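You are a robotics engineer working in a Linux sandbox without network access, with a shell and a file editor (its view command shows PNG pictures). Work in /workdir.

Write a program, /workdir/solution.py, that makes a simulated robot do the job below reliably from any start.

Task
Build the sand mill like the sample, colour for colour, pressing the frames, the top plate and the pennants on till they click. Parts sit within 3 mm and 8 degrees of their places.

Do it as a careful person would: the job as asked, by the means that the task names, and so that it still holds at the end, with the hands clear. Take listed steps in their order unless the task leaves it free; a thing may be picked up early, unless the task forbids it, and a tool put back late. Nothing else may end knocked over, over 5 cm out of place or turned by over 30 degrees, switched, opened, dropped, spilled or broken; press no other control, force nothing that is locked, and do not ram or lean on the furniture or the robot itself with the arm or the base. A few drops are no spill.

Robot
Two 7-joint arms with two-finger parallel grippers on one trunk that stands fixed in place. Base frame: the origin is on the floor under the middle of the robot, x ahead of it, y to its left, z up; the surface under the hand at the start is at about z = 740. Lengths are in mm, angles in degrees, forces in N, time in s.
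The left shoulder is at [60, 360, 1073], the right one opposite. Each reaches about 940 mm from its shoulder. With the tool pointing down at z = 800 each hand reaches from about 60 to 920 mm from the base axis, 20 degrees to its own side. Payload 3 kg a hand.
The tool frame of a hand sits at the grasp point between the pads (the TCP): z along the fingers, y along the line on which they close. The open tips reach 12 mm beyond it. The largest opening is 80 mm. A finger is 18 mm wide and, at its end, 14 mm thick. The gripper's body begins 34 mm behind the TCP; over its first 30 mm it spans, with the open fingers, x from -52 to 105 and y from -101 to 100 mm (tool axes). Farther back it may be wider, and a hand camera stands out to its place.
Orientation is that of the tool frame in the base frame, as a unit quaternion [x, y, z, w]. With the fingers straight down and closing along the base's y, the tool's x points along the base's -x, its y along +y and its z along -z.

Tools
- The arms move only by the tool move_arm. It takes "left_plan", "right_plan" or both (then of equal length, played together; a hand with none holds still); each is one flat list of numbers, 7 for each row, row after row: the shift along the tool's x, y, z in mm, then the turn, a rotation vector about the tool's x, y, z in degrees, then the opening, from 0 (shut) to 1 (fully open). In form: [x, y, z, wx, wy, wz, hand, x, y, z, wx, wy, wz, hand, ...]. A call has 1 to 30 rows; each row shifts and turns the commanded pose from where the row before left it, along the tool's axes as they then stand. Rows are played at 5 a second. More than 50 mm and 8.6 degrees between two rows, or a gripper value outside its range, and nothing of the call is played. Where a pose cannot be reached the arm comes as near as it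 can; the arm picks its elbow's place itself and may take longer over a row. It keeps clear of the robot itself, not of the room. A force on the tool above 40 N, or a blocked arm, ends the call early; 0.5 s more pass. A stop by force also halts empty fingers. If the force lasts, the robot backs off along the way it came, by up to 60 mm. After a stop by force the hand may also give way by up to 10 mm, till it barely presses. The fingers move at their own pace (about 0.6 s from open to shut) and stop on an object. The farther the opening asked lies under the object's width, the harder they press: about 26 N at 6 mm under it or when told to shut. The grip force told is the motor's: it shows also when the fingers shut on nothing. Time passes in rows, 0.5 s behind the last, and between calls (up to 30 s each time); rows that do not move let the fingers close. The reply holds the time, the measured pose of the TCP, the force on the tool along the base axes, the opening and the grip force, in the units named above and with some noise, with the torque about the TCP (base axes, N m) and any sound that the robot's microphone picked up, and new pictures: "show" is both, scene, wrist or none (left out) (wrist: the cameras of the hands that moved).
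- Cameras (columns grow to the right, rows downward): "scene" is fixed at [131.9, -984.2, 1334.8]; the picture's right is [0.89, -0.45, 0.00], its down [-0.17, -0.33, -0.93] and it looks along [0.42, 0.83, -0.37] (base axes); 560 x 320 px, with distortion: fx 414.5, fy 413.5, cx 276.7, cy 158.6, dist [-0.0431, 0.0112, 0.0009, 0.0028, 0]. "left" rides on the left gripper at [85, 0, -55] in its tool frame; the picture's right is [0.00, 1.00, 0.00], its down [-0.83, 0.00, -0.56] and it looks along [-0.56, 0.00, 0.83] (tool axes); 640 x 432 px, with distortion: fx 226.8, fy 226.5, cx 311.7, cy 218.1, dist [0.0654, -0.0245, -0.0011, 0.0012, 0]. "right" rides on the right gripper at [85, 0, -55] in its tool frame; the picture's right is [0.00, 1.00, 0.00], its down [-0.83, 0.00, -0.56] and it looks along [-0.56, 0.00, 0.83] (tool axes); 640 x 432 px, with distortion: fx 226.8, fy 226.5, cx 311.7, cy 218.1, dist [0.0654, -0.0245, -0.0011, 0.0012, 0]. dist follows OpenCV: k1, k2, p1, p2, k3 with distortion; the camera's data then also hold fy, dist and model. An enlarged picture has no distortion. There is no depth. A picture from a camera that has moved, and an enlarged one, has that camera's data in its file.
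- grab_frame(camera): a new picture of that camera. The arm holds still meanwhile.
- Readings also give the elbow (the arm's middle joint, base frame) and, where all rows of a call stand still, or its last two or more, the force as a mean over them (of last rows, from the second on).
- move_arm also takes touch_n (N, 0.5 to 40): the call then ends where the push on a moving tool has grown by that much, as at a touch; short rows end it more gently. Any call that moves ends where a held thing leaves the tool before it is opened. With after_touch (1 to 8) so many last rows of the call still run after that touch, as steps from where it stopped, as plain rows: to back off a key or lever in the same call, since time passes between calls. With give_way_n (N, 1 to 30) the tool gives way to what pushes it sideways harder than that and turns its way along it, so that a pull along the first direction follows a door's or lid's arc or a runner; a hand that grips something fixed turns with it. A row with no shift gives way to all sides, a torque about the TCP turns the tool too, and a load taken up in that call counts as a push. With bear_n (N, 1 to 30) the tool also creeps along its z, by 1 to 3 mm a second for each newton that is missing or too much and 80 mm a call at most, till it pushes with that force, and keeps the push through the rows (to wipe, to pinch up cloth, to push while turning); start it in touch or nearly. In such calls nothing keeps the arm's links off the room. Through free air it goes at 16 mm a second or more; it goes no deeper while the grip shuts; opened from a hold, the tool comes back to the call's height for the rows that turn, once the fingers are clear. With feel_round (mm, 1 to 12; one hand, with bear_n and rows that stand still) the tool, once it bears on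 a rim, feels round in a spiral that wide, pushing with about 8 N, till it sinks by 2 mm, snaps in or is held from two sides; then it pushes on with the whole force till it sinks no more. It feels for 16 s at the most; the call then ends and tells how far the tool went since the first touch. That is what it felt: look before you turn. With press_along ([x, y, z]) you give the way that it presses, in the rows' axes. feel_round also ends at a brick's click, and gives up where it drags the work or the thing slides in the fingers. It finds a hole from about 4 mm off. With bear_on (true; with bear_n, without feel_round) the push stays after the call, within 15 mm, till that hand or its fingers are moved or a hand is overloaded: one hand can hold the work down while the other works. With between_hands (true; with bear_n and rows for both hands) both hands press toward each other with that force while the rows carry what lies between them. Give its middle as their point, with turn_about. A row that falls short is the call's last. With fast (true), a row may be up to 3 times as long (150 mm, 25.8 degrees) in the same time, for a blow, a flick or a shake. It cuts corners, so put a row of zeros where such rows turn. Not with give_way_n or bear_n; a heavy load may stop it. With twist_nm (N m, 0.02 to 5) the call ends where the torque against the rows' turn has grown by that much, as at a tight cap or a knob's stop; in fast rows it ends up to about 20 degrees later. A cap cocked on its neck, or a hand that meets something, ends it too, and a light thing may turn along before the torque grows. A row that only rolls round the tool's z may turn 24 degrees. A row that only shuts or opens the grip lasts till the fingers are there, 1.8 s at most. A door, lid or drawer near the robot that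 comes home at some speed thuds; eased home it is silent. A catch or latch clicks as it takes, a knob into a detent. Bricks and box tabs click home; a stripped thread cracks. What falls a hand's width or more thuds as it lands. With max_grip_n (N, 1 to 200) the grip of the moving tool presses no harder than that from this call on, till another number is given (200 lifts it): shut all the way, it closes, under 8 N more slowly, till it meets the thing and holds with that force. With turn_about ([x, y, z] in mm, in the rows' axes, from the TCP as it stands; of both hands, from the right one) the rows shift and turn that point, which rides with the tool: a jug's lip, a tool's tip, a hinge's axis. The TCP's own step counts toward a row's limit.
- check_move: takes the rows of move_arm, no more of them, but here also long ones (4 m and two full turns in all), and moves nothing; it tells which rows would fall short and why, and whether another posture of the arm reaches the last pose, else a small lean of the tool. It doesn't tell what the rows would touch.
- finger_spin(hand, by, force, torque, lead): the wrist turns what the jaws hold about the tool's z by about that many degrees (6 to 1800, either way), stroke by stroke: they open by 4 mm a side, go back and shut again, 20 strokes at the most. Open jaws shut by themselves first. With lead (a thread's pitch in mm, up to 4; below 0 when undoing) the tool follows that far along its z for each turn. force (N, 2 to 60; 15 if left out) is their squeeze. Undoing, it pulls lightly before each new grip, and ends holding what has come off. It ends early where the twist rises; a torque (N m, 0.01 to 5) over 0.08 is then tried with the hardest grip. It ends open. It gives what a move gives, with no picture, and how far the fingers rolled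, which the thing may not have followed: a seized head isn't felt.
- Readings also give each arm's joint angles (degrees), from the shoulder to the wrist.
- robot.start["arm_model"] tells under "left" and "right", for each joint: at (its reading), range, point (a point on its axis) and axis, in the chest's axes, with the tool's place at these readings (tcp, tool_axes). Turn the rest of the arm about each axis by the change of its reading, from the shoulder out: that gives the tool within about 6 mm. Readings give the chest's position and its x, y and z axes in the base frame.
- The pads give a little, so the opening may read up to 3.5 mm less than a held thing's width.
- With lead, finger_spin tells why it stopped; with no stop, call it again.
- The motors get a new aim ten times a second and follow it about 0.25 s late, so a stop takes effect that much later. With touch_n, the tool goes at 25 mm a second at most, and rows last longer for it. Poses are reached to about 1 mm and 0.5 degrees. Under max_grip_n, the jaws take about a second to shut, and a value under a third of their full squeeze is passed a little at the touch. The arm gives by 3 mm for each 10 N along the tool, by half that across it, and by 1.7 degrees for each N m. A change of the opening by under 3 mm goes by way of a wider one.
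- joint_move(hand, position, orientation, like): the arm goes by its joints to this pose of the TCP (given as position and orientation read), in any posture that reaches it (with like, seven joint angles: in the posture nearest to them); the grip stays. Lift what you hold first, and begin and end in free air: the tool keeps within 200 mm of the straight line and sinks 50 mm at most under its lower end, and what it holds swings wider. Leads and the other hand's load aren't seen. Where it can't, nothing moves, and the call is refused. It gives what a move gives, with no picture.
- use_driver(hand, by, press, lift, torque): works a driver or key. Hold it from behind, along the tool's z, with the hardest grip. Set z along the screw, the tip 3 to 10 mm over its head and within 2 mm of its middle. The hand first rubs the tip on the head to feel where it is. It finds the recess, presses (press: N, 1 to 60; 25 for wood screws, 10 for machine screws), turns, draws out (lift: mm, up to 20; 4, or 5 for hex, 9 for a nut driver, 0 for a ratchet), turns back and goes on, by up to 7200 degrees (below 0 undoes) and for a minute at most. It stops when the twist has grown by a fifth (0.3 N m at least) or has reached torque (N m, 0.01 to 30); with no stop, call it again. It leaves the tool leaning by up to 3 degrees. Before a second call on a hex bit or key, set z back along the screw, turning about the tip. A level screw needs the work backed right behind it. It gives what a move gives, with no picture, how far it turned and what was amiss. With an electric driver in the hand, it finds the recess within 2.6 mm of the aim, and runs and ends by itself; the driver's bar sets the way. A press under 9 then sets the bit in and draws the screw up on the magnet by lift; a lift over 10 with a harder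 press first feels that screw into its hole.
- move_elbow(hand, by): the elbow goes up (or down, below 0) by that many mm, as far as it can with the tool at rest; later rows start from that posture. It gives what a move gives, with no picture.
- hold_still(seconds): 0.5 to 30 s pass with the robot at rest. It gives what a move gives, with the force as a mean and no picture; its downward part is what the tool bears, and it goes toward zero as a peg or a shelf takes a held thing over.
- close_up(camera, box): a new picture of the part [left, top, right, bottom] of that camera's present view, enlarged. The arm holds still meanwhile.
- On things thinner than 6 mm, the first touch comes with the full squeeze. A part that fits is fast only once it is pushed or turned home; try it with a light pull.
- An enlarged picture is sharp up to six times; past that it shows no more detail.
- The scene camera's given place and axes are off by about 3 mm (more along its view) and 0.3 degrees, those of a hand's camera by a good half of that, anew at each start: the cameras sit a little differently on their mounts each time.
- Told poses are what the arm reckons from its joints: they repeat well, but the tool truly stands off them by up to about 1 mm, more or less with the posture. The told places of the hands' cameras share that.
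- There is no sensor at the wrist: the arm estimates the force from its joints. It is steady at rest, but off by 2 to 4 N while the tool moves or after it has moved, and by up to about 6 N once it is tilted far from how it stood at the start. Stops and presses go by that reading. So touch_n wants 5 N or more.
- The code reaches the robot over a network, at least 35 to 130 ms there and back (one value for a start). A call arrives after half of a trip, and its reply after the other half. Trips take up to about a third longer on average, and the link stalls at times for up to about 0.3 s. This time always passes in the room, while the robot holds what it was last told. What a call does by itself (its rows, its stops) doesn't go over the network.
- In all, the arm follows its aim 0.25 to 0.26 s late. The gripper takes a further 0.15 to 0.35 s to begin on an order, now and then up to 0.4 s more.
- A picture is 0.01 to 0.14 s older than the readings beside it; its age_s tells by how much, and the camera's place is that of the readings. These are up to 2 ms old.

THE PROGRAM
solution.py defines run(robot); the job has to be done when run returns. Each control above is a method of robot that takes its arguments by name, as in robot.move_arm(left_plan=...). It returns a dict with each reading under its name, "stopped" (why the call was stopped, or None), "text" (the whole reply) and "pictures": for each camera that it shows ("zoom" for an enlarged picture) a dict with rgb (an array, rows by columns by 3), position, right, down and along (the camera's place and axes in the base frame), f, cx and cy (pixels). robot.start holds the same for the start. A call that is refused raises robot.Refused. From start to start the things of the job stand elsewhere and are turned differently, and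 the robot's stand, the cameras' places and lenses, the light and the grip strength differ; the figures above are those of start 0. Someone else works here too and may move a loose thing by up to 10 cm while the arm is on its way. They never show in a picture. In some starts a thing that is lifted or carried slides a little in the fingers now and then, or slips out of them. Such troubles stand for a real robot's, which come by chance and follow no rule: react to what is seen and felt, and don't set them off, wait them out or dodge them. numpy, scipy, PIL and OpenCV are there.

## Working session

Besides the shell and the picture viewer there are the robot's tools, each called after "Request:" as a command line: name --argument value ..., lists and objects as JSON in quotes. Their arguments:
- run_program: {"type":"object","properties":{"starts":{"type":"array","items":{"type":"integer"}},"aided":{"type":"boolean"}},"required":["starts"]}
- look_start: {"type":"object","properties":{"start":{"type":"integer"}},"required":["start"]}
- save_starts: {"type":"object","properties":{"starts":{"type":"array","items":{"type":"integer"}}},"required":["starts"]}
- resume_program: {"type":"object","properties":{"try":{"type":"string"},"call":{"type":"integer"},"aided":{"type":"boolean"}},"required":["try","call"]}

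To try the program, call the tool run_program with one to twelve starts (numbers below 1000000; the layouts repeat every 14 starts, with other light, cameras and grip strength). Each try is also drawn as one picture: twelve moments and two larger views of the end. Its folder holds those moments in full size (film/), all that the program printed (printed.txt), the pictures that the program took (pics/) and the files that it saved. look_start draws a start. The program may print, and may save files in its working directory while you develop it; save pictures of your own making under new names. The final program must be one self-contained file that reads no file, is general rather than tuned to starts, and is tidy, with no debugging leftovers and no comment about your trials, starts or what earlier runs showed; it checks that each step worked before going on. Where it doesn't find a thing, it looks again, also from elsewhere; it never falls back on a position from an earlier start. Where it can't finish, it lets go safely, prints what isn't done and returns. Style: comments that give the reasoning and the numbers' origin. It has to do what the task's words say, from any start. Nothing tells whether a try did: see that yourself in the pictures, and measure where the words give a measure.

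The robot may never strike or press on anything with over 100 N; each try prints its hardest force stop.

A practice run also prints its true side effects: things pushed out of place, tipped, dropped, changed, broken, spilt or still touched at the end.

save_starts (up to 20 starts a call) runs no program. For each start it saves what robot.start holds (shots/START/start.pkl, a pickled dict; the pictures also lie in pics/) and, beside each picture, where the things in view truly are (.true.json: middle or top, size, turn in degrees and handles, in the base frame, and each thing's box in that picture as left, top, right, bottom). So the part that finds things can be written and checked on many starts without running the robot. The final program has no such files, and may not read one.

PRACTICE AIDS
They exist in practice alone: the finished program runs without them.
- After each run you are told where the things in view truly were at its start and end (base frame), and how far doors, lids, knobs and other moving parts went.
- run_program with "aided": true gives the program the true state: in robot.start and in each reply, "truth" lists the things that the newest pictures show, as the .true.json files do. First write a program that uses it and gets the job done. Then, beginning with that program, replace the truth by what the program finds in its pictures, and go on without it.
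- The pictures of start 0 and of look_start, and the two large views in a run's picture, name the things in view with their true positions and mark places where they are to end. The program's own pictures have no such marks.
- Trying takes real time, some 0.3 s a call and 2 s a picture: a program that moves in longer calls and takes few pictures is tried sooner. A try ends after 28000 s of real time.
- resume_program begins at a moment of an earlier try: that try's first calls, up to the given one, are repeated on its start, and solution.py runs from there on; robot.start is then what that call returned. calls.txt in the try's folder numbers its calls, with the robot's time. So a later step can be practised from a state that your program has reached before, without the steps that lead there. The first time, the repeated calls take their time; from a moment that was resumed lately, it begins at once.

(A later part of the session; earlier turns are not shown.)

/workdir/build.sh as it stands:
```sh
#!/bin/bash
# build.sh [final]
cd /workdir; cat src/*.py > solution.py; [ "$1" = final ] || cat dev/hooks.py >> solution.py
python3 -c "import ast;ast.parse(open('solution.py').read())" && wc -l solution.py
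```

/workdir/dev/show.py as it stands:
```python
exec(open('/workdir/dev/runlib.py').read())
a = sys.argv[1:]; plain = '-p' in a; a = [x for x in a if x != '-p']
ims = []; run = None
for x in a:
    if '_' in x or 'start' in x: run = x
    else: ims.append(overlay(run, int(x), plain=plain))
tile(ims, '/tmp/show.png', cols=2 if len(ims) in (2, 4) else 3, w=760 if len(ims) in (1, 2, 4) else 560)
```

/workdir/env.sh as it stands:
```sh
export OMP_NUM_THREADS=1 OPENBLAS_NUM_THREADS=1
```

Request:
run_program --starts '[325,339,353,324,338,313,327,315,317,312,320,316]'

```text
start 325: the program ran to its end; ended at 773 s after 606 calls; force stops 0; side effects: none; picture: runs/050_start325/film.png
truly, at the start (base frame, mm): white catch pan middle [585.0, -133.0, 759.0], turned -122.0 degrees; purple pail middle [571.0, 66.0, 754.0], turned -19.0 degrees; yellow mill wheel middle [717.0, 208.0, 770.0], turned -90.0 degrees; pink mill wheel middle [617.0, 243.0, 770.0], turned -45.0 degrees; orange mill wheel middle [717.0, 108.0, 770.0], turned -90.0 degrees; yellow hopper middle [690.0, -252.0, 773.0], turned -90.0 degrees; green sieve middle [701.0, -126.0, 760.0], turned 0.0 degrees; blue frame middle [834.0, 115.0, 781.0], turned -145.0 degrees; red frame middle [861.0, -10.0, 777.0], turned 82.0 degrees; green frame middle [837.0, 226.0, 781.0], turned -75.0 degrees; white top plate middle [630.0, 65.0, 761.0], turned -90.0 degrees; red pennant middle [796.0, -106.0, 782.0], turned 62.0 degrees; red pennant middle [607.0, -249.0, 782.0], turned 9.0 degrees; sample mill middle [793.0, -211.0, 878.0], turned -90.0 degrees; paddle wheel axle middle [675.0, -409.0, 770.0], turned -90.0 degrees; steel weight middle [645.0, -518.0, 757.0], turned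 -86.0 degrees
truly, at the end (base frame, mm): white catch pan middle [715.0, -1.0, 765.0], turned -91.0 degrees; purple pail middle [715.0, -64.0, 771.0], turned 24.0 degrees; yellow mill wheel middle [715.0, -1.0, 805.0], turned -90.0 degrees; pink mill wheel middle [716.0, 0.0, 857.0], turned -91.0 degrees; orange mill wheel middle [716.0, 0.0, 909.0], turned -90.0 degrees; yellow hopper middle [715.0, 0.0, 952.0], turned -90.0 degrees; green sieve middle [715.0, 0.0, 974.0], turned 105.0 degrees; blue frame middle [715.0, 0.0, 805.0], turned 90.0 degrees; red frame middle [715.0, 0.0, 857.0], turned 89.0 degrees; green frame middle [715.0, 0.0, 909.0], turned -90.0 degrees; white top plate middle [715.0, 0.0, 941.0], turned -90.0 degrees; red pennant middle [715.0, -51.0, 973.0], turned -90.0 degrees; red pennant middle [715.0, 37.0, 973.0], turned -91.0 degrees

start 339: the program ran to its end; ended at 739 s after 605 calls; force stops 0; side effects: none; picture: runs/050_start339/film.png
truly, at the start (base frame, mm): white catch pan middle [585.0, -133.0, 759.0], turned -122.0 degrees; purple pail middle [571.0, 66.0, 754.0], turned -19.0 degrees; yellow mill wheel middle [717.0, 208.0, 770.0], turned -90.0 degrees; pink mill wheel middle [617.0, 243.0, 770.0], turned -45.0 degrees; orange mill wheel middle [717.0, 108.0, 770.0], turned -90.0 degrees; yellow hopper middle [690.0, -252.0, 773.0], turned -90.0 degrees; green sieve middle [701.0, -126.0, 760.0], turned 0.0 degrees; blue frame middle [834.0, 115.0, 781.0], turned -145.0 degrees; red frame middle [861.0, -10.0, 777.0], turned 82.0 degrees; green frame middle [837.0, 226.0, 781.0], turned -75.0 degrees; white top plate middle [630.0, 65.0, 761.0], turned -90.0 degrees; red pennant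 middle [796.0, -106.0, 782.0], turned 62.0 degrees; red pennant middle [607.0, -249.0, 782.0], turned 9.0 degrees; sample mill middle [793.0, -211.0, 878.0], turned -90.0 degrees; paddle wheel axle middle [675.0, -409.0, 770.0], turned -90.0 degrees; steel weight middle [645.0, -518.0, 757.0], turned -86.0 degrees
truly, at the end (base frame, mm): white catch pan middle [716.0, 1.0, 765.0], turned -90.0 degrees; purple pail middle [716.0, -64.0, 771.0], turned 26.0 degrees; yellow mill wheel middle [715.0, 1.0, 805.0], turned -90.0 degrees; pink mill wheel middle [716.0, 1.0, 857.0], turned -91.0 degrees; orange mill wheel middle [715.0, 0.0, 909.0], turned 89.0 degrees; yellow hopper middle [716.0, 0.0, 952.0], turned -90.0 degrees; green sieve middle [716.0, 1.0, 974.0], turned 106.0 degrees; blue frame middle [715.0, 1.0, 805.0], turned 89.0 degrees; red frame middle [715.0, 1.0, 857.0], turned 89.0 degrees; green frame middle [715.0, 1.0, 909.0], turned -91.0 degrees; white top plate middle [715.0, 1.0, 941.0], turned -91.0 degrees; red pennant middle [715.0, -50.0, 973.0], turned -92.0 degrees; red pennant middle [716.0, 38.0, 973.0], turned -93.0 degrees

start 353: the program ran to its end; ended at 744 s after 585 calls; force stops 0; side effects: none; picture: runs/050_start353/film.png
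truly, at the start (base frame, mm): white catch pan middle [585.0, -133.0, 759.0], turned -122.0 degrees; purple pail middle [571.0, 66.0, 754.0], turned -19.0 degrees; yellow mill wheel middle [717.0, 208.0, 770.0], turned -90.0 degrees; pink mill wheel middle [617.0, 243.0, 770.0], turned -45.0 degrees; orange mill wheel middle [717.0, 108.0, 770.0], turned -90.0 degrees; yellow hopper middle [690.0, -252.0, 773.0], turned -90.0 degrees; green sieve middle [701.0, -126.0, 760.0], turned 0.0 degrees; blue frame middle [834.0, 115.0, 781.0], turned -145.0 degrees; red frame middle [861.0, -10.0, 777.0], turned 82.0 degrees; green frame middle [837.0, 226.0, 781.0], turned -75.0 degrees; white top plate middle [630.0, 65.0, 761.0], turned -90.0 degrees; red pennant middle [796.0, -106.0, 782.0], turned 62.0 degrees; red pennant middle [607.0, -249.0, 782.0], turned 9.0 degrees; sample mill middle [793.0, -211.0, 878.0], turned -90.0 degrees; paddle wheel axle middle [675.0, -409.0, 770.0], turned -90.0 degrees; teal mill foot middle [715.0, -21.0, 767.0], turned -90.0 degrees
truly, at the end (base frame, mm): white catch pan middle [715.0, 0.0, 765.0], turned -89.0 degrees; purple pail middle [715.0, -64.0, 771.0], turned 26.0 degrees; yellow mill wheel middle [715.0, -1.0, 805.0], turned -90.0 degrees; pink mill wheel middle [715.0, 1.0, 857.0], turned -90.0 degrees; orange mill wheel middle [716.0, 0.0, 909.0], turned -90.0 degrees; yellow hopper middle [716.0, -1.0, 952.0], turned -90.0 degrees; green sieve middle [716.0, -2.0, 974.0], turned 105.0 degrees; blue frame middle [715.0, 0.0, 805.0], turned 90.0 degrees; red frame middle [715.0, 0.0, 857.0], turned 90.0 degrees; green frame middle [715.0, 0.0, 909.0], turned -90.0 degrees; white top plate middle [715.0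, 0.0, 941.0], turned -90.0 degrees; red pennant middle [715.0, -51.0, 973.0], turned -90.0 degrees; red pennant middle [715.0, 37.0, 973.0], turned -91.0 degrees

start 324: the program ran to its end; ended at 782 s after 632 calls; force stops 0; side effects: none; picture: runs/050_start324/film.png
truly, at the start (base frame, mm): white catch pan middle [598.0, -43.0, 760.0], turned 38.0 degrees; purple pail middle [566.0, -142.0, 754.0], turned 21.0 degrees; yellow mill wheel middle [717.0, 208.0, 770.0], turned -90.0 degrees; pink mill wheel middle [634.0, 185.0, 770.0], turned -90.0 degrees; orange mill wheel middle [717.0, 108.0, 770.0], turned -90.0 degrees; yellow hopper middle [690.0, -252.0, 773.0], turned -90.0 degrees; green sieve middle [682.0, -157.0, 760.0], turned -90.0 degrees; blue frame middle [844.0, 108.0, 781.0], turned -150.0 degrees; red frame middle [812.0, 0.0, 781.0], turned -90.0 degrees; green frame middle [790.0, 221.0, 781.0], turned -30.0 degrees; white top plate middle [630.0, 65.0, 761.0], turned -90.0 degrees; red pennant middle [834.0, -83.0, 782.0], turned -16.0 degrees; red pennant middle [620.0, -255.0, 782.0], turned -90.0 degrees; sample mill middle [793.0, -211.0, 878.0], turned -90.0 degrees; paddle wheel axle middle [675.0, -409.0, 770.0], turned -90.0 degrees; teal mill foot middle [715.0, -21.0, 767.0], turned -90.0 degrees
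truly, at the end (base frame, mm): white catch pan middle [716.0, 0.0, 765.0], turned 90.0 degrees; purple pail middle [716.0, -64.0, 771.0], turned 20.0 degrees; yellow mill wheel middle [715.0, 0.0, 805.0], turned -90.0 degrees; pink mill wheel middle [716.0, -1.0, 857.0], turned -90.0 degrees; orange mill wheel middle [716.0, 0.0, 909.0], turned -90.0 degrees; yellow hopper middle [715.0, 1.0, 952.0], turned -90.0 degrees; green sieve middle [715.0, 1.0, 974.0], turned -74.0 degrees; blue frame middle [716.0, 0.0, 805.0], turned 90.0 degrees; red frame middle [716.0, 0.0, 857.0], turned -90.0 degrees; green frame middle [716.0, 0.0, 909.0], turned -90.0 degrees; white top plate middle [716.0, 0.0, 941.0], turned -90.0 degrees; red pennant middle [715.0, -51.0, 973.0], turned -91.0 degrees; red pennant middle [716.0, 37.0, 973.0], turned -91.0 degrees

start 338: the program ran to its end; ended at 715 s after 592 calls; force stops 0; side effects: none; picture: runs/050_start338/film.png
truly, at the start (base frame, mm): white catch pan middle [598.0, -43.0, 760.0], turned 38.0 degrees; purple pail middle [566.0, -142.0, 754.0], turned 21.0 degrees; yellow mill wheel middle [717.0, 208.0, 770.0], turned -90.0 degrees; pink mill wheel middle [634.0, 185.0, 770.0], turned -90.0 degrees; orange mill wheel middle [717.0, 108.0, 770.0], turned -90.0 degrees; yellow hopper middle [690.0, -252.0, 773.0], turned -90.0 degrees; green sieve middle [682.0, -157.0, 760.0], turned -90.0 degrees; blue frame middle [844.0, 108.0, 781.0], turned -150.0 degrees; red frame middle [812.0, 0.0, 781.0], turned -90.0 degrees; green frame middle [790.0, 221.0, 781.0], turned -30.0 degrees; white top plate middle [630.0, 65.0, 761.0], turned -90.0 degrees; red pennant middle [834.0,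 -83.0, 782.0], turned -16.0 degrees; red pennant middle [620.0, -255.0, 782.0], turned -90.0 degrees; sample mill middle [793.0, -211.0, 878.0], turned -90.0 degrees; paddle wheel axle middle [675.0, -409.0, 770.0], turned -90.0 degrees; steel weight middle [645.0, -518.0, 757.0], turned -86.0 degrees
truly, at the end (base frame, mm): white catch pan middle [716.0, 1.0, 765.0], turned 90.0 degrees; purple pail middle [716.0, -63.0, 771.0], turned 21.0 degrees; yellow mill wheel middle [715.0, 0.0, 805.0], turned -90.0 degrees; pink mill wheel middle [716.0, 0.0, 857.0], turned -90.0 degrees; orange mill wheel middle [716.0, 0.0, 909.0], turned -90.0 degrees; yellow hopper middle [715.0, 0.0, 952.0], turned -91.0 degrees; green sieve middle [716.0, 0.0, 974.0], turned -75.0 degrees; blue frame middle [716.0, 0.0, 805.0], turned 90.0 degrees; red frame middle [716.0, 0.0, 857.0], turned 90.0 degrees; green frame middle [716.0, 0.0, 909.0], turned -90.0 degrees; white top plate middle [716.0, 0.0, 941.0], turned -90.0 degrees; red pennant middle [716.0, -51.0, 973.0], turned -89.0 degrees; red pennant middle [715.0, 37.0, 973.0], turned -90.0 degrees

start 313: the program ran to its end; ended at 784 s after 688 calls; force stops 0; side effects: none; picture: runs/050_start313/film.png
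truly, at the start (base frame, mm): white catch pan middle [630.0, -95.0, 760.0], turned -2.0 degrees; purple pail middle [874.0, -138.0, 754.0], turned -46.0 degrees; yellow mill wheel middle [717.0, 158.0, 770.0], turned -90.0 degrees; pink mill wheel middle [639.0, 191.0, 770.0], turned -92.0 degrees; orange mill wheel middle [717.0, 58.0, 770.0], turned -90.0 degrees; yellow hopper middle [690.0, -302.0, 773.0], turned -90.0 degrees; green sieve middle [682.0, -207.0, 760.0], turned -90.0 degrees; blue frame middle [854.0, 72.0, 779.0], turned 168.0 degrees; red frame middle [794.0, -99.0, 781.0], turned -93.0 degrees; green frame middle [789.0, 152.0, 781.0], turned 92.0 degrees; white top plate middle [630.0, 15.0, 761.0], turned -90.0 degrees; red pennant middle [575.0, -92.0, 770.0], turned -61.0 degrees; red pennant middle [605.0, -331.0, 782.0], turned 141.0 degrees; paddle wheel axle middle [675.0, -459.0, 770.0], turned -90.0 degrees; sample mill middle [793.0, -261.0, 878.0], turned -90.0 degrees; steel weight middle [645.0, -568.0, 757.0], turned -86.0 degrees
truly, at the end (base frame, mm): white catch pan middle [715.0, -49.0, 765.0], turned 90.0 degrees; purple pail middle [715.0, -114.0, 771.0], turned 46.0 degrees; yellow mill wheel middle [716.0, -49.0, 805.0], turned -90.0 degrees; pink mill wheel middle [716.0, -49.0, 857.0], turned -91.0 degrees; orange mill wheel middle [716.0, -50.0, 909.0], turned -91.0 degrees; yellow hopper middle [716.0, -50.0, 952.0], turned -90.0 degrees; green sieve middle [715.0, -50.0, 974.0], turned -75.0 degrees; blue frame middle [716.0, -50.0, 805.0], turned 90.0 degrees; red frame middle [716.0, -50.0, 857.0], turned -91.0 degrees; green frame middle [716.0, -50.0, 909.0], turned 89.0 degrees; white top plate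 middle [716.0, -50.0, 941.0], turned -91.0 degrees; red pennant middle [715.0, -101.0, 973.0], turned -92.0 degrees; red pennant middle [716.0, -13.0, 973.0], turned -90.0 degrees

start 327: the program ran to its end; ended at 795 s after 619 calls; force stops 0; side effects: none; picture: runs/050_start327/film.png
truly, at the start (base frame, mm): white catch pan middle [630.0, -95.0, 760.0], turned -2.0 degrees; purple pail middle [874.0, -138.0, 754.0], turned -46.0 degrees; yellow mill wheel middle [717.0, 158.0, 770.0], turned -90.0 degrees; pink mill wheel middle [639.0, 191.0, 770.0], turned -92.0 degrees; orange mill wheel middle [717.0, 58.0, 770.0], turned -90.0 degrees; yellow hopper middle [690.0, -302.0, 773.0], turned -90.0 degrees; green sieve middle [682.0, -207.0, 760.0], turned -90.0 degrees; blue frame middle [854.0, 72.0, 779.0], turned 168.0 degrees; red frame middle [794.0, -99.0, 781.0], turned -93.0 degrees; green frame middle [789.0, 152.0, 781.0], turned 92.0 degrees; white top plate middle [630.0, 15.0, 761.0], turned -90.0 degrees; red pennant middle [575.0, -92.0, 770.0], turned -61.0 degrees; red pennant middle [605.0, -331.0, 782.0], turned 141.0 degrees; sample mill middle [793.0, -261.0, 878.0], turned -90.0 degrees; paddle wheel axle middle [675.0, -459.0, 770.0], turned -90.0 degrees; steel weight middle [645.0, -568.0, 757.0], turned -86.0 degrees
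truly, at the end (base frame, mm): white catch pan middle [715.0, -49.0, 765.0], turned 90.0 degrees; purple pail middle [715.0, -113.0, 771.0], turned 16.0 degrees; yellow mill wheel middle [716.0, -49.0, 805.0], turned -90.0 degrees; pink mill wheel middle [716.0, -49.0, 857.0], turned -90.0 degrees; orange mill wheel middle [716.0, -49.0, 909.0], turned -91.0 degrees; yellow hopper middle [715.0, -50.0, 952.0], turned -90.0 degrees; green sieve middle [715.0, -50.0, 974.0], turned -75.0 degrees; blue frame middle [715.0, -49.0, 805.0], turned 90.0 degrees; red frame middle [715.0, -49.0, 857.0], turned -90.0 degrees; green frame middle [715.0, -49.0, 909.0], turned 89.0 degrees; white top plate middle [715.0, -49.0, 941.0], turned -91.0 degrees; red pennant middle [715.0, -100.0, 973.0], turned -91.0 degrees; red pennant middle [716.0, -12.0, 973.0], turned -91.0 degrees

start 315: the program ran to its end; ended at 846 s after 664 calls; force stops 0; side effects: none; picture: runs/050_start315/film.png
truly, at the start (base frame, mm): white catch pan middle [736.0, -342.0, 756.0], turned 56.0 degrees; purple pail middle [717.0, 98.0, 754.0], turned 42.0 degrees; yellow mill wheel middle [471.0, 109.0, 770.0], turned 32.0 degrees; pink mill wheel middle [459.0, 14.0, 770.0], turned -45.0 degrees; orange mill wheel middle [522.0, 71.0, 770.0], turned -138.0 degrees; yellow hopper middle [807.0, -256.0, 773.0], turned -45.0 degrees; green sieve middle [735.0, -195.0, 760.0], turned -45.0 degrees; blue frame middle [627.0, 49.0, 781.0], turned -117.0 degrees; red frame middle [740.0, -16.0, 781.0], turned -126.0 degrees; green frame middle [567.0, 185.0, 781.0], turned -176.0 degrees; white top plate middle [527.0, -35.0, 761.0], turned -138.0 degrees; red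 pennant middle [604.0, -211.0, 770.0], turned 139.0 degrees; red pennant middle [785.0, -61.0, 782.0], turned -92.0 degrees; teal mill foot middle [662.0, -75.0, 767.0], turned -45.0 degrees; mill work board middle [663.0, -73.0, 751.0], turned -45.0 degrees; sample mill middle [852.0, -155.0, 878.0], turned -45.0 degrees
truly, at the end (base frame, mm): white catch pan middle [648.0, -61.0, 765.0], turned 135.0 degrees; purple pail middle [693.0, -107.0, 771.0], turned -49.0 degrees; yellow mill wheel middle [647.0, -61.0, 805.0], turned -46.0 degrees; pink mill wheel middle [647.0, -61.0, 857.0], turned -45.0 degrees; orange mill wheel middle [647.0, -61.0, 909.0], turned 135.0 degrees; yellow hopper middle [647.0, -62.0, 952.0], turned -46.0 degrees; green sieve middle [647.0, -62.0, 974.0], turned -45.0 degrees; blue frame middle [647.0, -61.0, 805.0], turned 135.0 degrees; red frame middle [647.0, -61.0, 857.0], turned -45.0 degrees; green frame middle [647.0, -61.0, 909.0], turned 135.0 degrees; white top plate middle [647.0, -61.0, 941.0], turned -46.0 degrees; red pennant middle [682.0, -98.0, 973.0], turned -47.0 degrees; red pennant middle [621.0, -34.0, 973.0], turned -46.0 degrees

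start 317: the program ran to its end; ended at 748 s after 587 calls; force stops 0; side effects: none; picture: runs/050_start317/film.png
truly, at the start (base frame, mm): white catch pan middle [630.0, -145.0, 760.0], turned -2.0 degrees; purple pail middle [595.0, -222.0, 766.0], turned 47.0 degrees; yellow mill wheel middle [717.0, 108.0, 770.0], turned -90.0 degrees; pink mill wheel middle [625.0, 148.0, 770.0], turned 11.0 degrees; orange mill wheel middle [717.0, 8.0, 770.0], turned -90.0 degrees; yellow hopper middle [642.0, -294.0, 772.0], turned 5.0 degrees; green sieve middle [704.0, -267.0, 760.0], turned 36.0 degrees; blue frame middle [843.0, 3.0, 781.0], turned 107.0 degrees; red frame middle [865.0, -143.0, 776.0], turned -88.0 degrees; green frame middle [805.0, 108.0, 781.0], turned -87.0 degrees; white top plate middle [630.0, -35.0, 761.0], turned -90.0 degrees; red pennant middle [782.0, -198.0, 782.0], turned -17.0 degrees; red pennant middle [595.0, -377.0, 782.0], turned 152.0 degrees; sample mill middle [793.0, -311.0, 878.0], turned -90.0 degrees; paddle wheel axle middle [675.0, -509.0, 770.0], turned -90.0 degrees; teal mill foot middle [715.0, -121.0, 767.0], turned -90.0 degrees
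truly, at the end (base frame, mm): white catch pan middle [716.0, -100.0, 765.0], turned 90.0 degrees; purple pail middle [715.0, -164.0, 771.0], turned 48.0 degrees; yellow mill wheel middle [715.0, -100.0, 805.0], turned -90.0 degrees; pink mill wheel middle [716.0, -100.0, 857.0], turned -90.0 degrees; orange mill wheel middle [716.0, -101.0, 909.0], turned -90.0 degrees; yellow hopper middle [716.0, -100.0, 952.0], turned 6.0 degrees; green sieve middle [716.0, -101.0, 974.0], turned 42.0 degrees; blue frame middle [715.0, -100.0, 805.0], turned 90.0 degrees; red frame middle [715.0, -100.0, 857.0], turned 90.0 degrees; green frame middle [715.0, -100.0, 909.0], turned -90.0 degrees; white top plate middle [715.0, -100.0, 941.0], turned -90.0 degrees; red pennant middle [715.0, -151.0, 973.0], turned -91.0 degrees; red pennant middle [715.0, -63.0, 973.0], turned -90.0 degrees

start 312: the program ran to its end; ended at 651 s after 555 calls; force stops 0; side effects: none; picture: runs/050_start312/film.png
truly, at the start (base frame, mm): white catch pan middle [600.0, -166.0, 760.0], turned -45.0 degrees; purple pail middle [502.0, -117.0, 754.0], turned -54.0 degrees; yellow mill wheel middle [502.0, 88.0, 770.0], turned -45.0 degrees; pink mill wheel middle [374.0, -9.0, 758.0], turned -56.0 degrees; orange mill wheel middle [572.0, 18.0, 770.0], turned -45.0 degrees; yellow hopper middle [807.0, -256.0, 773.0], turned -45.0 degrees; green sieve middle [745.0, -190.0, 760.0], turned 140.0 degrees; blue frame middle [637.0, 84.0, 776.0], turned 131.0 degrees; red frame middle [774.0, -9.0, 781.0], turned 143.0 degrees; green frame middle [548.0, 167.0, 781.0], turned -72.0 degrees; white top plate middle [541.0, -75.0, 761.0], turned -45.0 degrees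; red pennant middle [750.0, -327.0, 782.0], turned 135.0 degrees; red pennant middle [679.0, -220.0, 782.0], turned -39.0 degrees; sample mill middle [852.0, -155.0, 878.0], turned -45.0 degrees; teal mill foot middle [662.0, -75.0, 767.0], turned -45.0 degrees; mill work board middle [663.0, -73.0, 751.0], turned -45.0 degrees
truly, at the end (base frame, mm): white catch pan middle [647.0, -60.0, 765.0], turned -45.0 degrees; purple pail middle [692.0, -104.0, 771.0], turned -9.0 degrees; yellow mill wheel middle [647.0, -60.0, 805.0], turned -45.0 degrees; pink mill wheel middle [647.0, -59.0, 857.0], turned -45.0 degrees; orange mill wheel middle [647.0, -58.0, 909.0], turned -45.0 degrees; yellow hopper middle [648.0, -59.0, 952.0], turned -46.0 degrees; green sieve middle [648.0, -59.0, 974.0], turned -160.0 degrees; blue frame middle [647.0, -59.0, 805.0], turned -45.0 degrees; red frame middle [647.0, -59.0, 857.0], turned 135.0 degrees; green frame middle [647.0, -59.0, 909.0], turned -46.0 degrees; white top plate middle [647.0, -59.0, 941.0], turned -46.0 degrees; red pennant middle [621.0, -33.0, 973.0], turned -46.0 degrees; red pennant middle [683.0, -96.0, 973.0], turned -46.0 degrees

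start 320: the program ran to its end; ended at 828 s after 628 calls; force stops 0; side effects: none; picture: runs/050_start320/film.png
truly, at the start (base frame, mm): white catch pan middle [599.0, 62.0, 760.0], turned 13.0 degrees; purple pail middle [601.0, -69.0, 766.0], turned -3.0 degrees; yellow mill wheel middle [717.0, 308.0, 770.0], turned -90.0 degrees; pink mill wheel middle [611.0, 319.0, 770.0], turned -114.0 degrees; orange mill wheel middle [717.0, 208.0, 770.0], turned -90.0 degrees; yellow hopper middle [690.0, -152.0, 773.0], turned -90.0 degrees; green sieve middle [670.0, -79.0, 760.0], turned -3.0 degrees; blue frame middle [802.0, 156.0, 781.0], turned 72.0 degrees; red frame middle [861.0, 58.0, 778.0], turned 107.0 degrees; green frame middle [809.0, 333.0, 781.0], turned 79.0 degrees; white top plate middle [629.0, 201.0, 761.0], turned -6.0 degrees; red pennant middle [698.0, -16.0, 782.0], turned 167.0 degrees; red pennant middle [617.0, -228.0, 763.0], turned 140.0 degrees; sample mill middle [793.0, -111.0, 878.0], turned -90.0 degrees; paddle wheel axle middle [675.0, -309.0, 770.0], turned -90.0 degrees; steel weight middle [645.0, -418.0, 757.0], turned -86.0 degrees
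truly, at the end (base frame, mm): white catch pan middle [715.0, 100.0, 765.0], turned -90.0 degrees; purple pail middle [715.0, 36.0, 771.0], turned -3.0 degrees; yellow mill wheel middle [714.0, 100.0, 805.0], turned -89.0 degrees; pink mill wheel middle [714.0, 100.0, 857.0], turned -89.0 degrees; orange mill wheel middle [715.0, 100.0, 909.0], turned 92.0 degrees; yellow hopper middle [714.0, 100.0, 952.0], turned -90.0 degrees; green sieve middle [714.0, 100.0, 974.0], turned -18.0 degrees; blue frame middle [715.0, 100.0, 805.0], turned 91.0 degrees; red frame middle [715.0, 100.0, 857.0], turned 91.0 degrees; green frame middle [715.0, 100.0, 909.0], turned 91.0 degrees; white top plate middle [715.0, 100.0, 941.0], turned -89.0 degrees; red pennant middle [716.0, 49.0, 973.0], turned -90.0 degrees; red pennant middle [714.0, 137.0, 973.0], turned -88.0 degrees

start 316: the program ran to its end; ended at 807 s after 642 calls; force stops 0; side effects: none; picture: runs/050_start316/film.png
truly, at the start (base frame, mm): white catch pan middle [586.0, 50.0, 759.0], turned 1.0 degrees; purple pail middle [559.0, 11.0, 755.0], turned -100.0 degrees; yellow mill wheel middle [717.0, 308.0, 770.0], turned -90.0 degrees; pink mill wheel middle [642.0, 318.0, 770.0], turned -38.0 degrees; orange mill wheel middle [692.0, 197.0, 770.0], turned -80.0 degrees; yellow hopper middle [710.0, -178.0, 772.0], turned -82.0 degrees; green sieve middle [805.0, 103.0, 760.0], turned 2.0 degrees; blue frame middle [829.0, 7.0, 781.0], turned -5.0 degrees; red frame middle [794.0, 215.0, 781.0], turned 71.0 degrees; green frame middle [817.0, 318.0, 781.0], turned 91.0 degrees; white top plate middle [630.0, 165.0, 761.0], turned -90.0 degrees; red pennant middle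 [566.0, 146.0, 770.0], turned -28.0 degrees; red pennant middle [587.0, -143.0, 770.0], turned -36.0 degrees; sample mill middle [793.0, -111.0, 878.0], turned -90.0 degrees; paddle wheel axle middle [675.0, -309.0, 770.0], turned -90.0 degrees; yellow cabin middle [715.0, -418.0, 768.0], turned -85.0 degrees
truly, at the end (base frame, mm): white catch pan middle [715.0, 100.0, 765.0], turned -90.0 degrees; purple pail middle [716.0, 36.0, 771.0], turned 81.0 degrees; yellow mill wheel middle [715.0, 100.0, 805.0], turned -90.0 degrees; pink mill wheel middle [715.0, 100.0, 857.0], turned -90.0 degrees; orange mill wheel middle [716.0, 100.0, 909.0], turned -90.0 degrees; yellow hopper middle [715.0, 100.0, 952.0], turned -83.0 degrees; green sieve middle [715.0, 100.0, 974.0], turned 3.0 degrees; blue frame middle [715.0, 100.0, 805.0], turned 90.0 degrees; red frame middle [715.0, 100.0, 857.0], turned 90.0 degrees; green frame middle [715.0, 100.0, 909.0], turned 90.0 degrees; white top plate middle [715.0, 100.0, 941.0], turned -90.0 degrees; red pennant middle [715.0, 49.0, 973.0], turned -90.0 degrees; red pennant middle [715.0, 137.0, 973.0], turned -89.0 degrees
```

```bash
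cd /workdir && for r in runs/050*; do echo "== ${r#runs/050_} snaps $(grep -c 'heard.*snap' $r/log.txt) pops $(grep -c 'heard.*pop' $r/log.txt) thuds $(grep -c 'heard.*thud' $r/log.txt) misses $(grep -c 'lower False' $r/log.txt)"; grep "!!" $r/log.txt | cut -c1-120 | grep -v "is built"; done; grep "lower False" runs/050*/log.txt | cut -c6-130; grep -h "MOVE.*pail\|held.*gap [0-9]\." runs/050_start313/log.txt | head -8 | cut -c1-170
```

```text
== start312 snaps 6 pops 0 thuds 0 misses 0
== start313 snaps 6 pops 0 thuds 0 misses 5
[563s c484 p95] !! white top plate: stopped in row 9 (left hand): the held thing left the tool; the commanded pose is no
== start315 snaps 6 pops 0 thuds 0 misses 0
[122s c76 p37] !! purple pail: it has moved
[459s c326 p77] !! pink wheel: stopped in row 7 (right hand): the held thing left the tool; the commanded pose is now th
== start316 snaps 6 pops 0 thuds 0 misses 0
[156s c99 p44] !! purple pail: out of reach
== start317 snaps 6 pops 0 thuds 0 misses 0
== start320 snaps 6 pops 0 thuds 0 misses 0
[422s c319 p72] !! orange wheel: it has moved
== start324 snaps 6 pops 0 thuds 0 misses 0
[638s c516 p101] !! red pennant: it has slipped too far in the fingers
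== start325 snaps 6 pops 0 thuds 0 misses 1
[75s c47 p36] !! white pan: it has moved
== start327 snaps 6 pops 0 thuds 0 misses 0
[337s c236 p62] !! red frame: stopped in row 1 (left hand): the held thing left the tool; the commanded pose is now the 
== start338 snaps 6 pops 0 thuds 0 misses 0
== start339 snaps 6 pops 0 thuds 1 misses 0
[452s c354 p76] !! orange wheel: stopped in row 13 (left hand): the held thing left the tool; the commanded pose is now 
== start353 snaps 6 pops 0 thuds 0 misses 0
[71s c42 p32] !! white pan: it has moved
050_start313/log.txt:[95s c68 p35]   lower False off [-0.4  0.4  5.2] F [-2.1  1.3  2.2] calls 15
050_start313/log.txt:[104s c79 p37]   lower False off [-1.3  0.7 18.8] F [0.2 0.  3.1] calls 7
050_start313/log.txt:[113s c90 p39]   lower False off [ 0.2  1.8 18.5] F [-1.  -0.2  0.6] calls 7
050_start313/log.txt:[128s c110 p41]   lower False off [0.6 0.1 3.4] F [-1.   1.   2.5] calls 16
050_start313/log.txt:[144s c130 p43]   lower False off [-0.   0.5  2.9] F [-1.3  0.7  1.4] calls 16
050_start325/log.txt:[121s c82 p46]   lower False off [-0.7  0.1 19. ] F [1.4 1.  2.2] calls 6
[199s c173 p50] MOVE purple pail ASIDE right cost 50.8 w5 s10 [ 46. 152.  21.] yaw105 pitch25 roll-18 -> [ 109. -116.   36.] yaw180 pitch30 roll0
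[222s c183 p52]   held d [ 1.1  0.9 -0.1] [-2.4  1.9  1.4] gap 4.6 s0.76 
[231s c189 p53]   held d [ 1.9  0.2 -0.3] [-0.9  6.4  0.2] gap 4.6 s0.78 
[238s c195 p54] MOVE purple pail seat right cost 0.2 w32 s0 [ 106. -104.   26.] yaw180 pitch0 roll0 -> [43. -0. 31.] yaw-165 pitch0 roll-0
[703s c613 p120]   held d [ 0.1  0.1 -0. ] [-0.   0.2 -1.5] gap 3.4 s0.78 
[708s c616 p121]   held d [0.1 0.  0. ] [ 0.   0.1 -0. ] gap 3.4 s0.78 
[745s c652 p125]   held d [0.1 0.1 0.1] [ 0.   0.1 -1.5] gap 3.4 s0.77 
[753s c656 p126]   held d [ 0. -0.  0.] [0.  0.  1.5] gap 3.4 s0.74 
```

```bash
cd /workdir && . ./env.sh && awk '/MOVE white pan/,/MOVE red frame/' runs/050_start313/log.txt | cut -c1-170; grep foot runs/050_start313/log.txt | head -3 | cut -c1-170; python3 dev/show.py 050_start313 34 35 44 45
```

```text
[60s c39 p31] MOVE white pan seat right cost 5.9 w50 s0 [ 24. -85.  19.] yaw88 pitch-10 roll0 -> [-22.   0.  23.] yaw180 pitch-10 roll0
[70s c42 p32]   measure white pan [ 23.4 -84.9  -0.3] y87.9 t0.0 moved[-0.3  0.8 -0.4] s0.66 
[77s c48 p33]   held d [-0.2  0.2 -0. ] [-0.2 -0.3 -0.2] gap 49.3 s0.69 
[83s c52 p34]   held d [-0.1  0.   0. ] [-0.1 -0.1 -0. ] gap 49.3 s0.72 
[83s c53 p35]   base teal foot [ 0.  -0.   0.3] y0.0 t0.0 d [ 0.  -0.   0.3] s0.87 
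[95s c68 p35]   lower False off [-0.4  0.4  5.2] F [-2.1  1.3  2.2] calls 15
[97s c71 p36]   held d [-1.2 -0.   5.2] [ 0.2 -0.2  0.2] gap 49.3 s0.69 
[97s c72 p37]   base teal foot [-0.4 -0.1 -0. ] y-0.0 t0.0 d [-0.4 -0.1 -0.3] s0.88 
[104s c79 p37]   lower False off [-1.3  0.7 18.8] F [0.2 0.  3.1] calls 7
[106s c82 p38]   held d [-0.1  0.1  0. ] [ 0.1 -0.2  0.2] gap 49.3 s0.69 
[106s c83 p39]   base teal foot [-0.4 -0.1  0.2] y-0.0 t0.0 d [-0.1  0.   0.2] s0.85 
[113s c90 p39]   lower False off [ 0.2  1.8 18.5] F [-1.  -0.2  0.6] calls 7
[115s c93 p40]   held d [ 0.1 -0.1  0. ] [-0.2  0.5 -0.3] gap 49.3 s0.71 
[115s c94 p41]   base teal foot [-0.6 -0.1  0.3] y-0.1 t0.0 d [-0.2 -0.   0.1] s0.87 
[128s c110 p41]   lower False off [0.6 0.1 3.4] F [-1.   1.   2.5] calls 16
[130s c113 p42]   held d [-0.  0. -0.] [ 0. -0. -0.] gap 49.3 s0.69 
[130s c114 p43]   base teal foot [-0.7 -0.   0.3] y-0.1 t0.0 d [-0.1  0.1  0.1] s0.85 
[144s c130 p43]   lower False off [-0.   0.5  2.9] F [-1.3  0.7  1.4] calls 16
[146s c133 p44]   held d [ 0. -0. -0.] [-0. -0.  0.] gap 49.3 s0.70 
[146s c134 p45]   base teal foot [-0.3 -0.1  0.2] y-0.2 t0.0 d [ 0.4 -0.1 -0.2] s0.88 
[161s c152 p45]   lower True off [ 0.3  0.4 -0.2] F [-1.8  0.4  0.9] calls 18
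[164s c155 p46]   check white pan [ 0.1 -0.7  0.5] [-0.2 -2.7  0.5] s0.90
[164s c156 p46] MOVE red frame ASIDE right cost 9.1 w12 s0 [-1. 80. 47.] yaw87 pitch10 roll-0 -> [  -8. -101.   47.] yaw120 pitch10 roll0
[0s c10 p10] foot [716.1 -72.3  -0.9] y-90.3 t0.0 mounts [-0.   0.2 -0.9] [ 1.7 -1.  -3.1]
[13s c17 p13] foot [ 0.9 -1.1 -0.3] y0.0 t0.0 mounts [-0.   0.2 -0.9] [ 1.7 -1.  -3.1]
[83s c53 p35]   base teal foot [ 0.  -0.   0.3] y0.0 t0.0 d [ 0.  -0.   0.3] s0.87 
```

View /tmp/show.png

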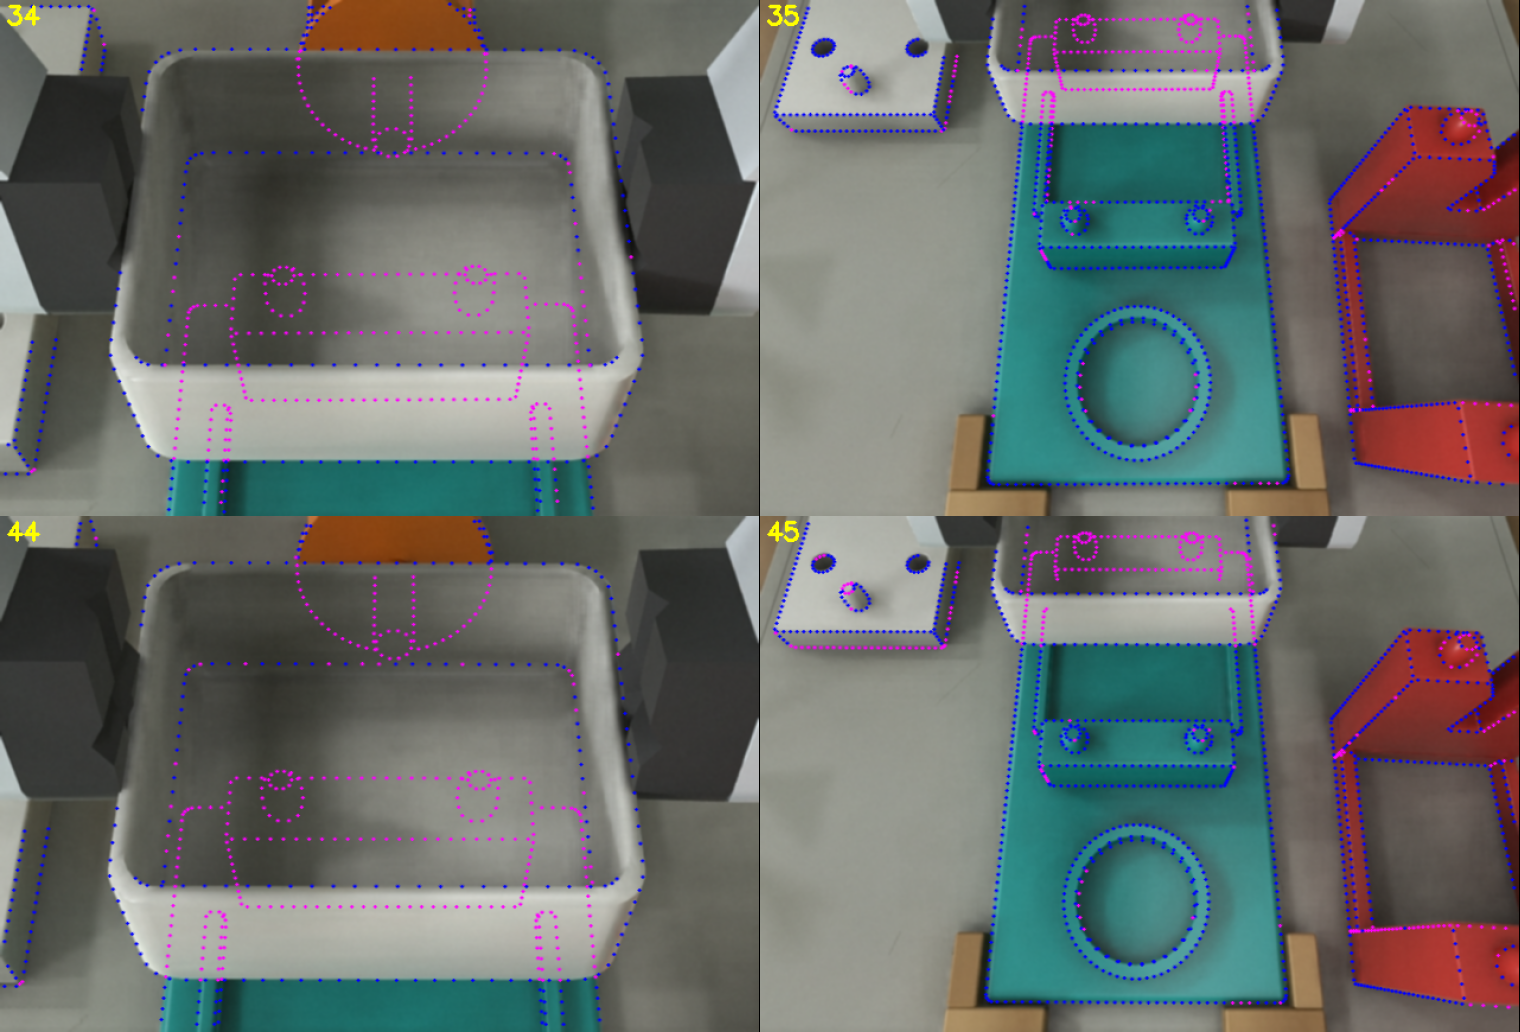

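```bash
cd /workdir && . ./env.sh && ./build.sh final && python3 /tmp/unused.py; awk 'length>120' src/*.py; grep -n "print(" solution.py; wc solution.py; ls src; grep -n -i -E "open\(|pickle|imwrite|truth|hook|debug|trial|start [0-9]" solution.py
```

```text
2454 solution.py
unused top ['run']
edges_seen 970 ['eye']
unused attrs []
2387:            print(f'{part}: {trouble}')
2449:        print('Stopped:', trouble)
2454:    print('Not done: ' + '; '.join(undone) if undone else 'The sand mill is built.')
  2454  16021 126231 solution.py
a_geometry.py
b_parts.py
c_vision.py
d_find.py
e_arm.py
f_plan.py
g_bench.py
h_job.py
1349:    def in_the_open(self, arm, tool, points):
1362:        A, B = (self.in_the_open(arm, T, np.vstack([*hand, *load[:1]])) for T in (A, B))
1472:                            and relief.in_the_open(arm, raised(aside[n], 35), arm.body) is not None):
2200:    def joints_open(self):
2305:        part.pressed |= self.bear_down(part.kind is not PENNANT) or self.joints_open() < 0
2330:            if part.pressed and self.joints_open() > 0:
2441:                + ['a joint of the tower has popped open'] * (self.joints_open() > 0))
```

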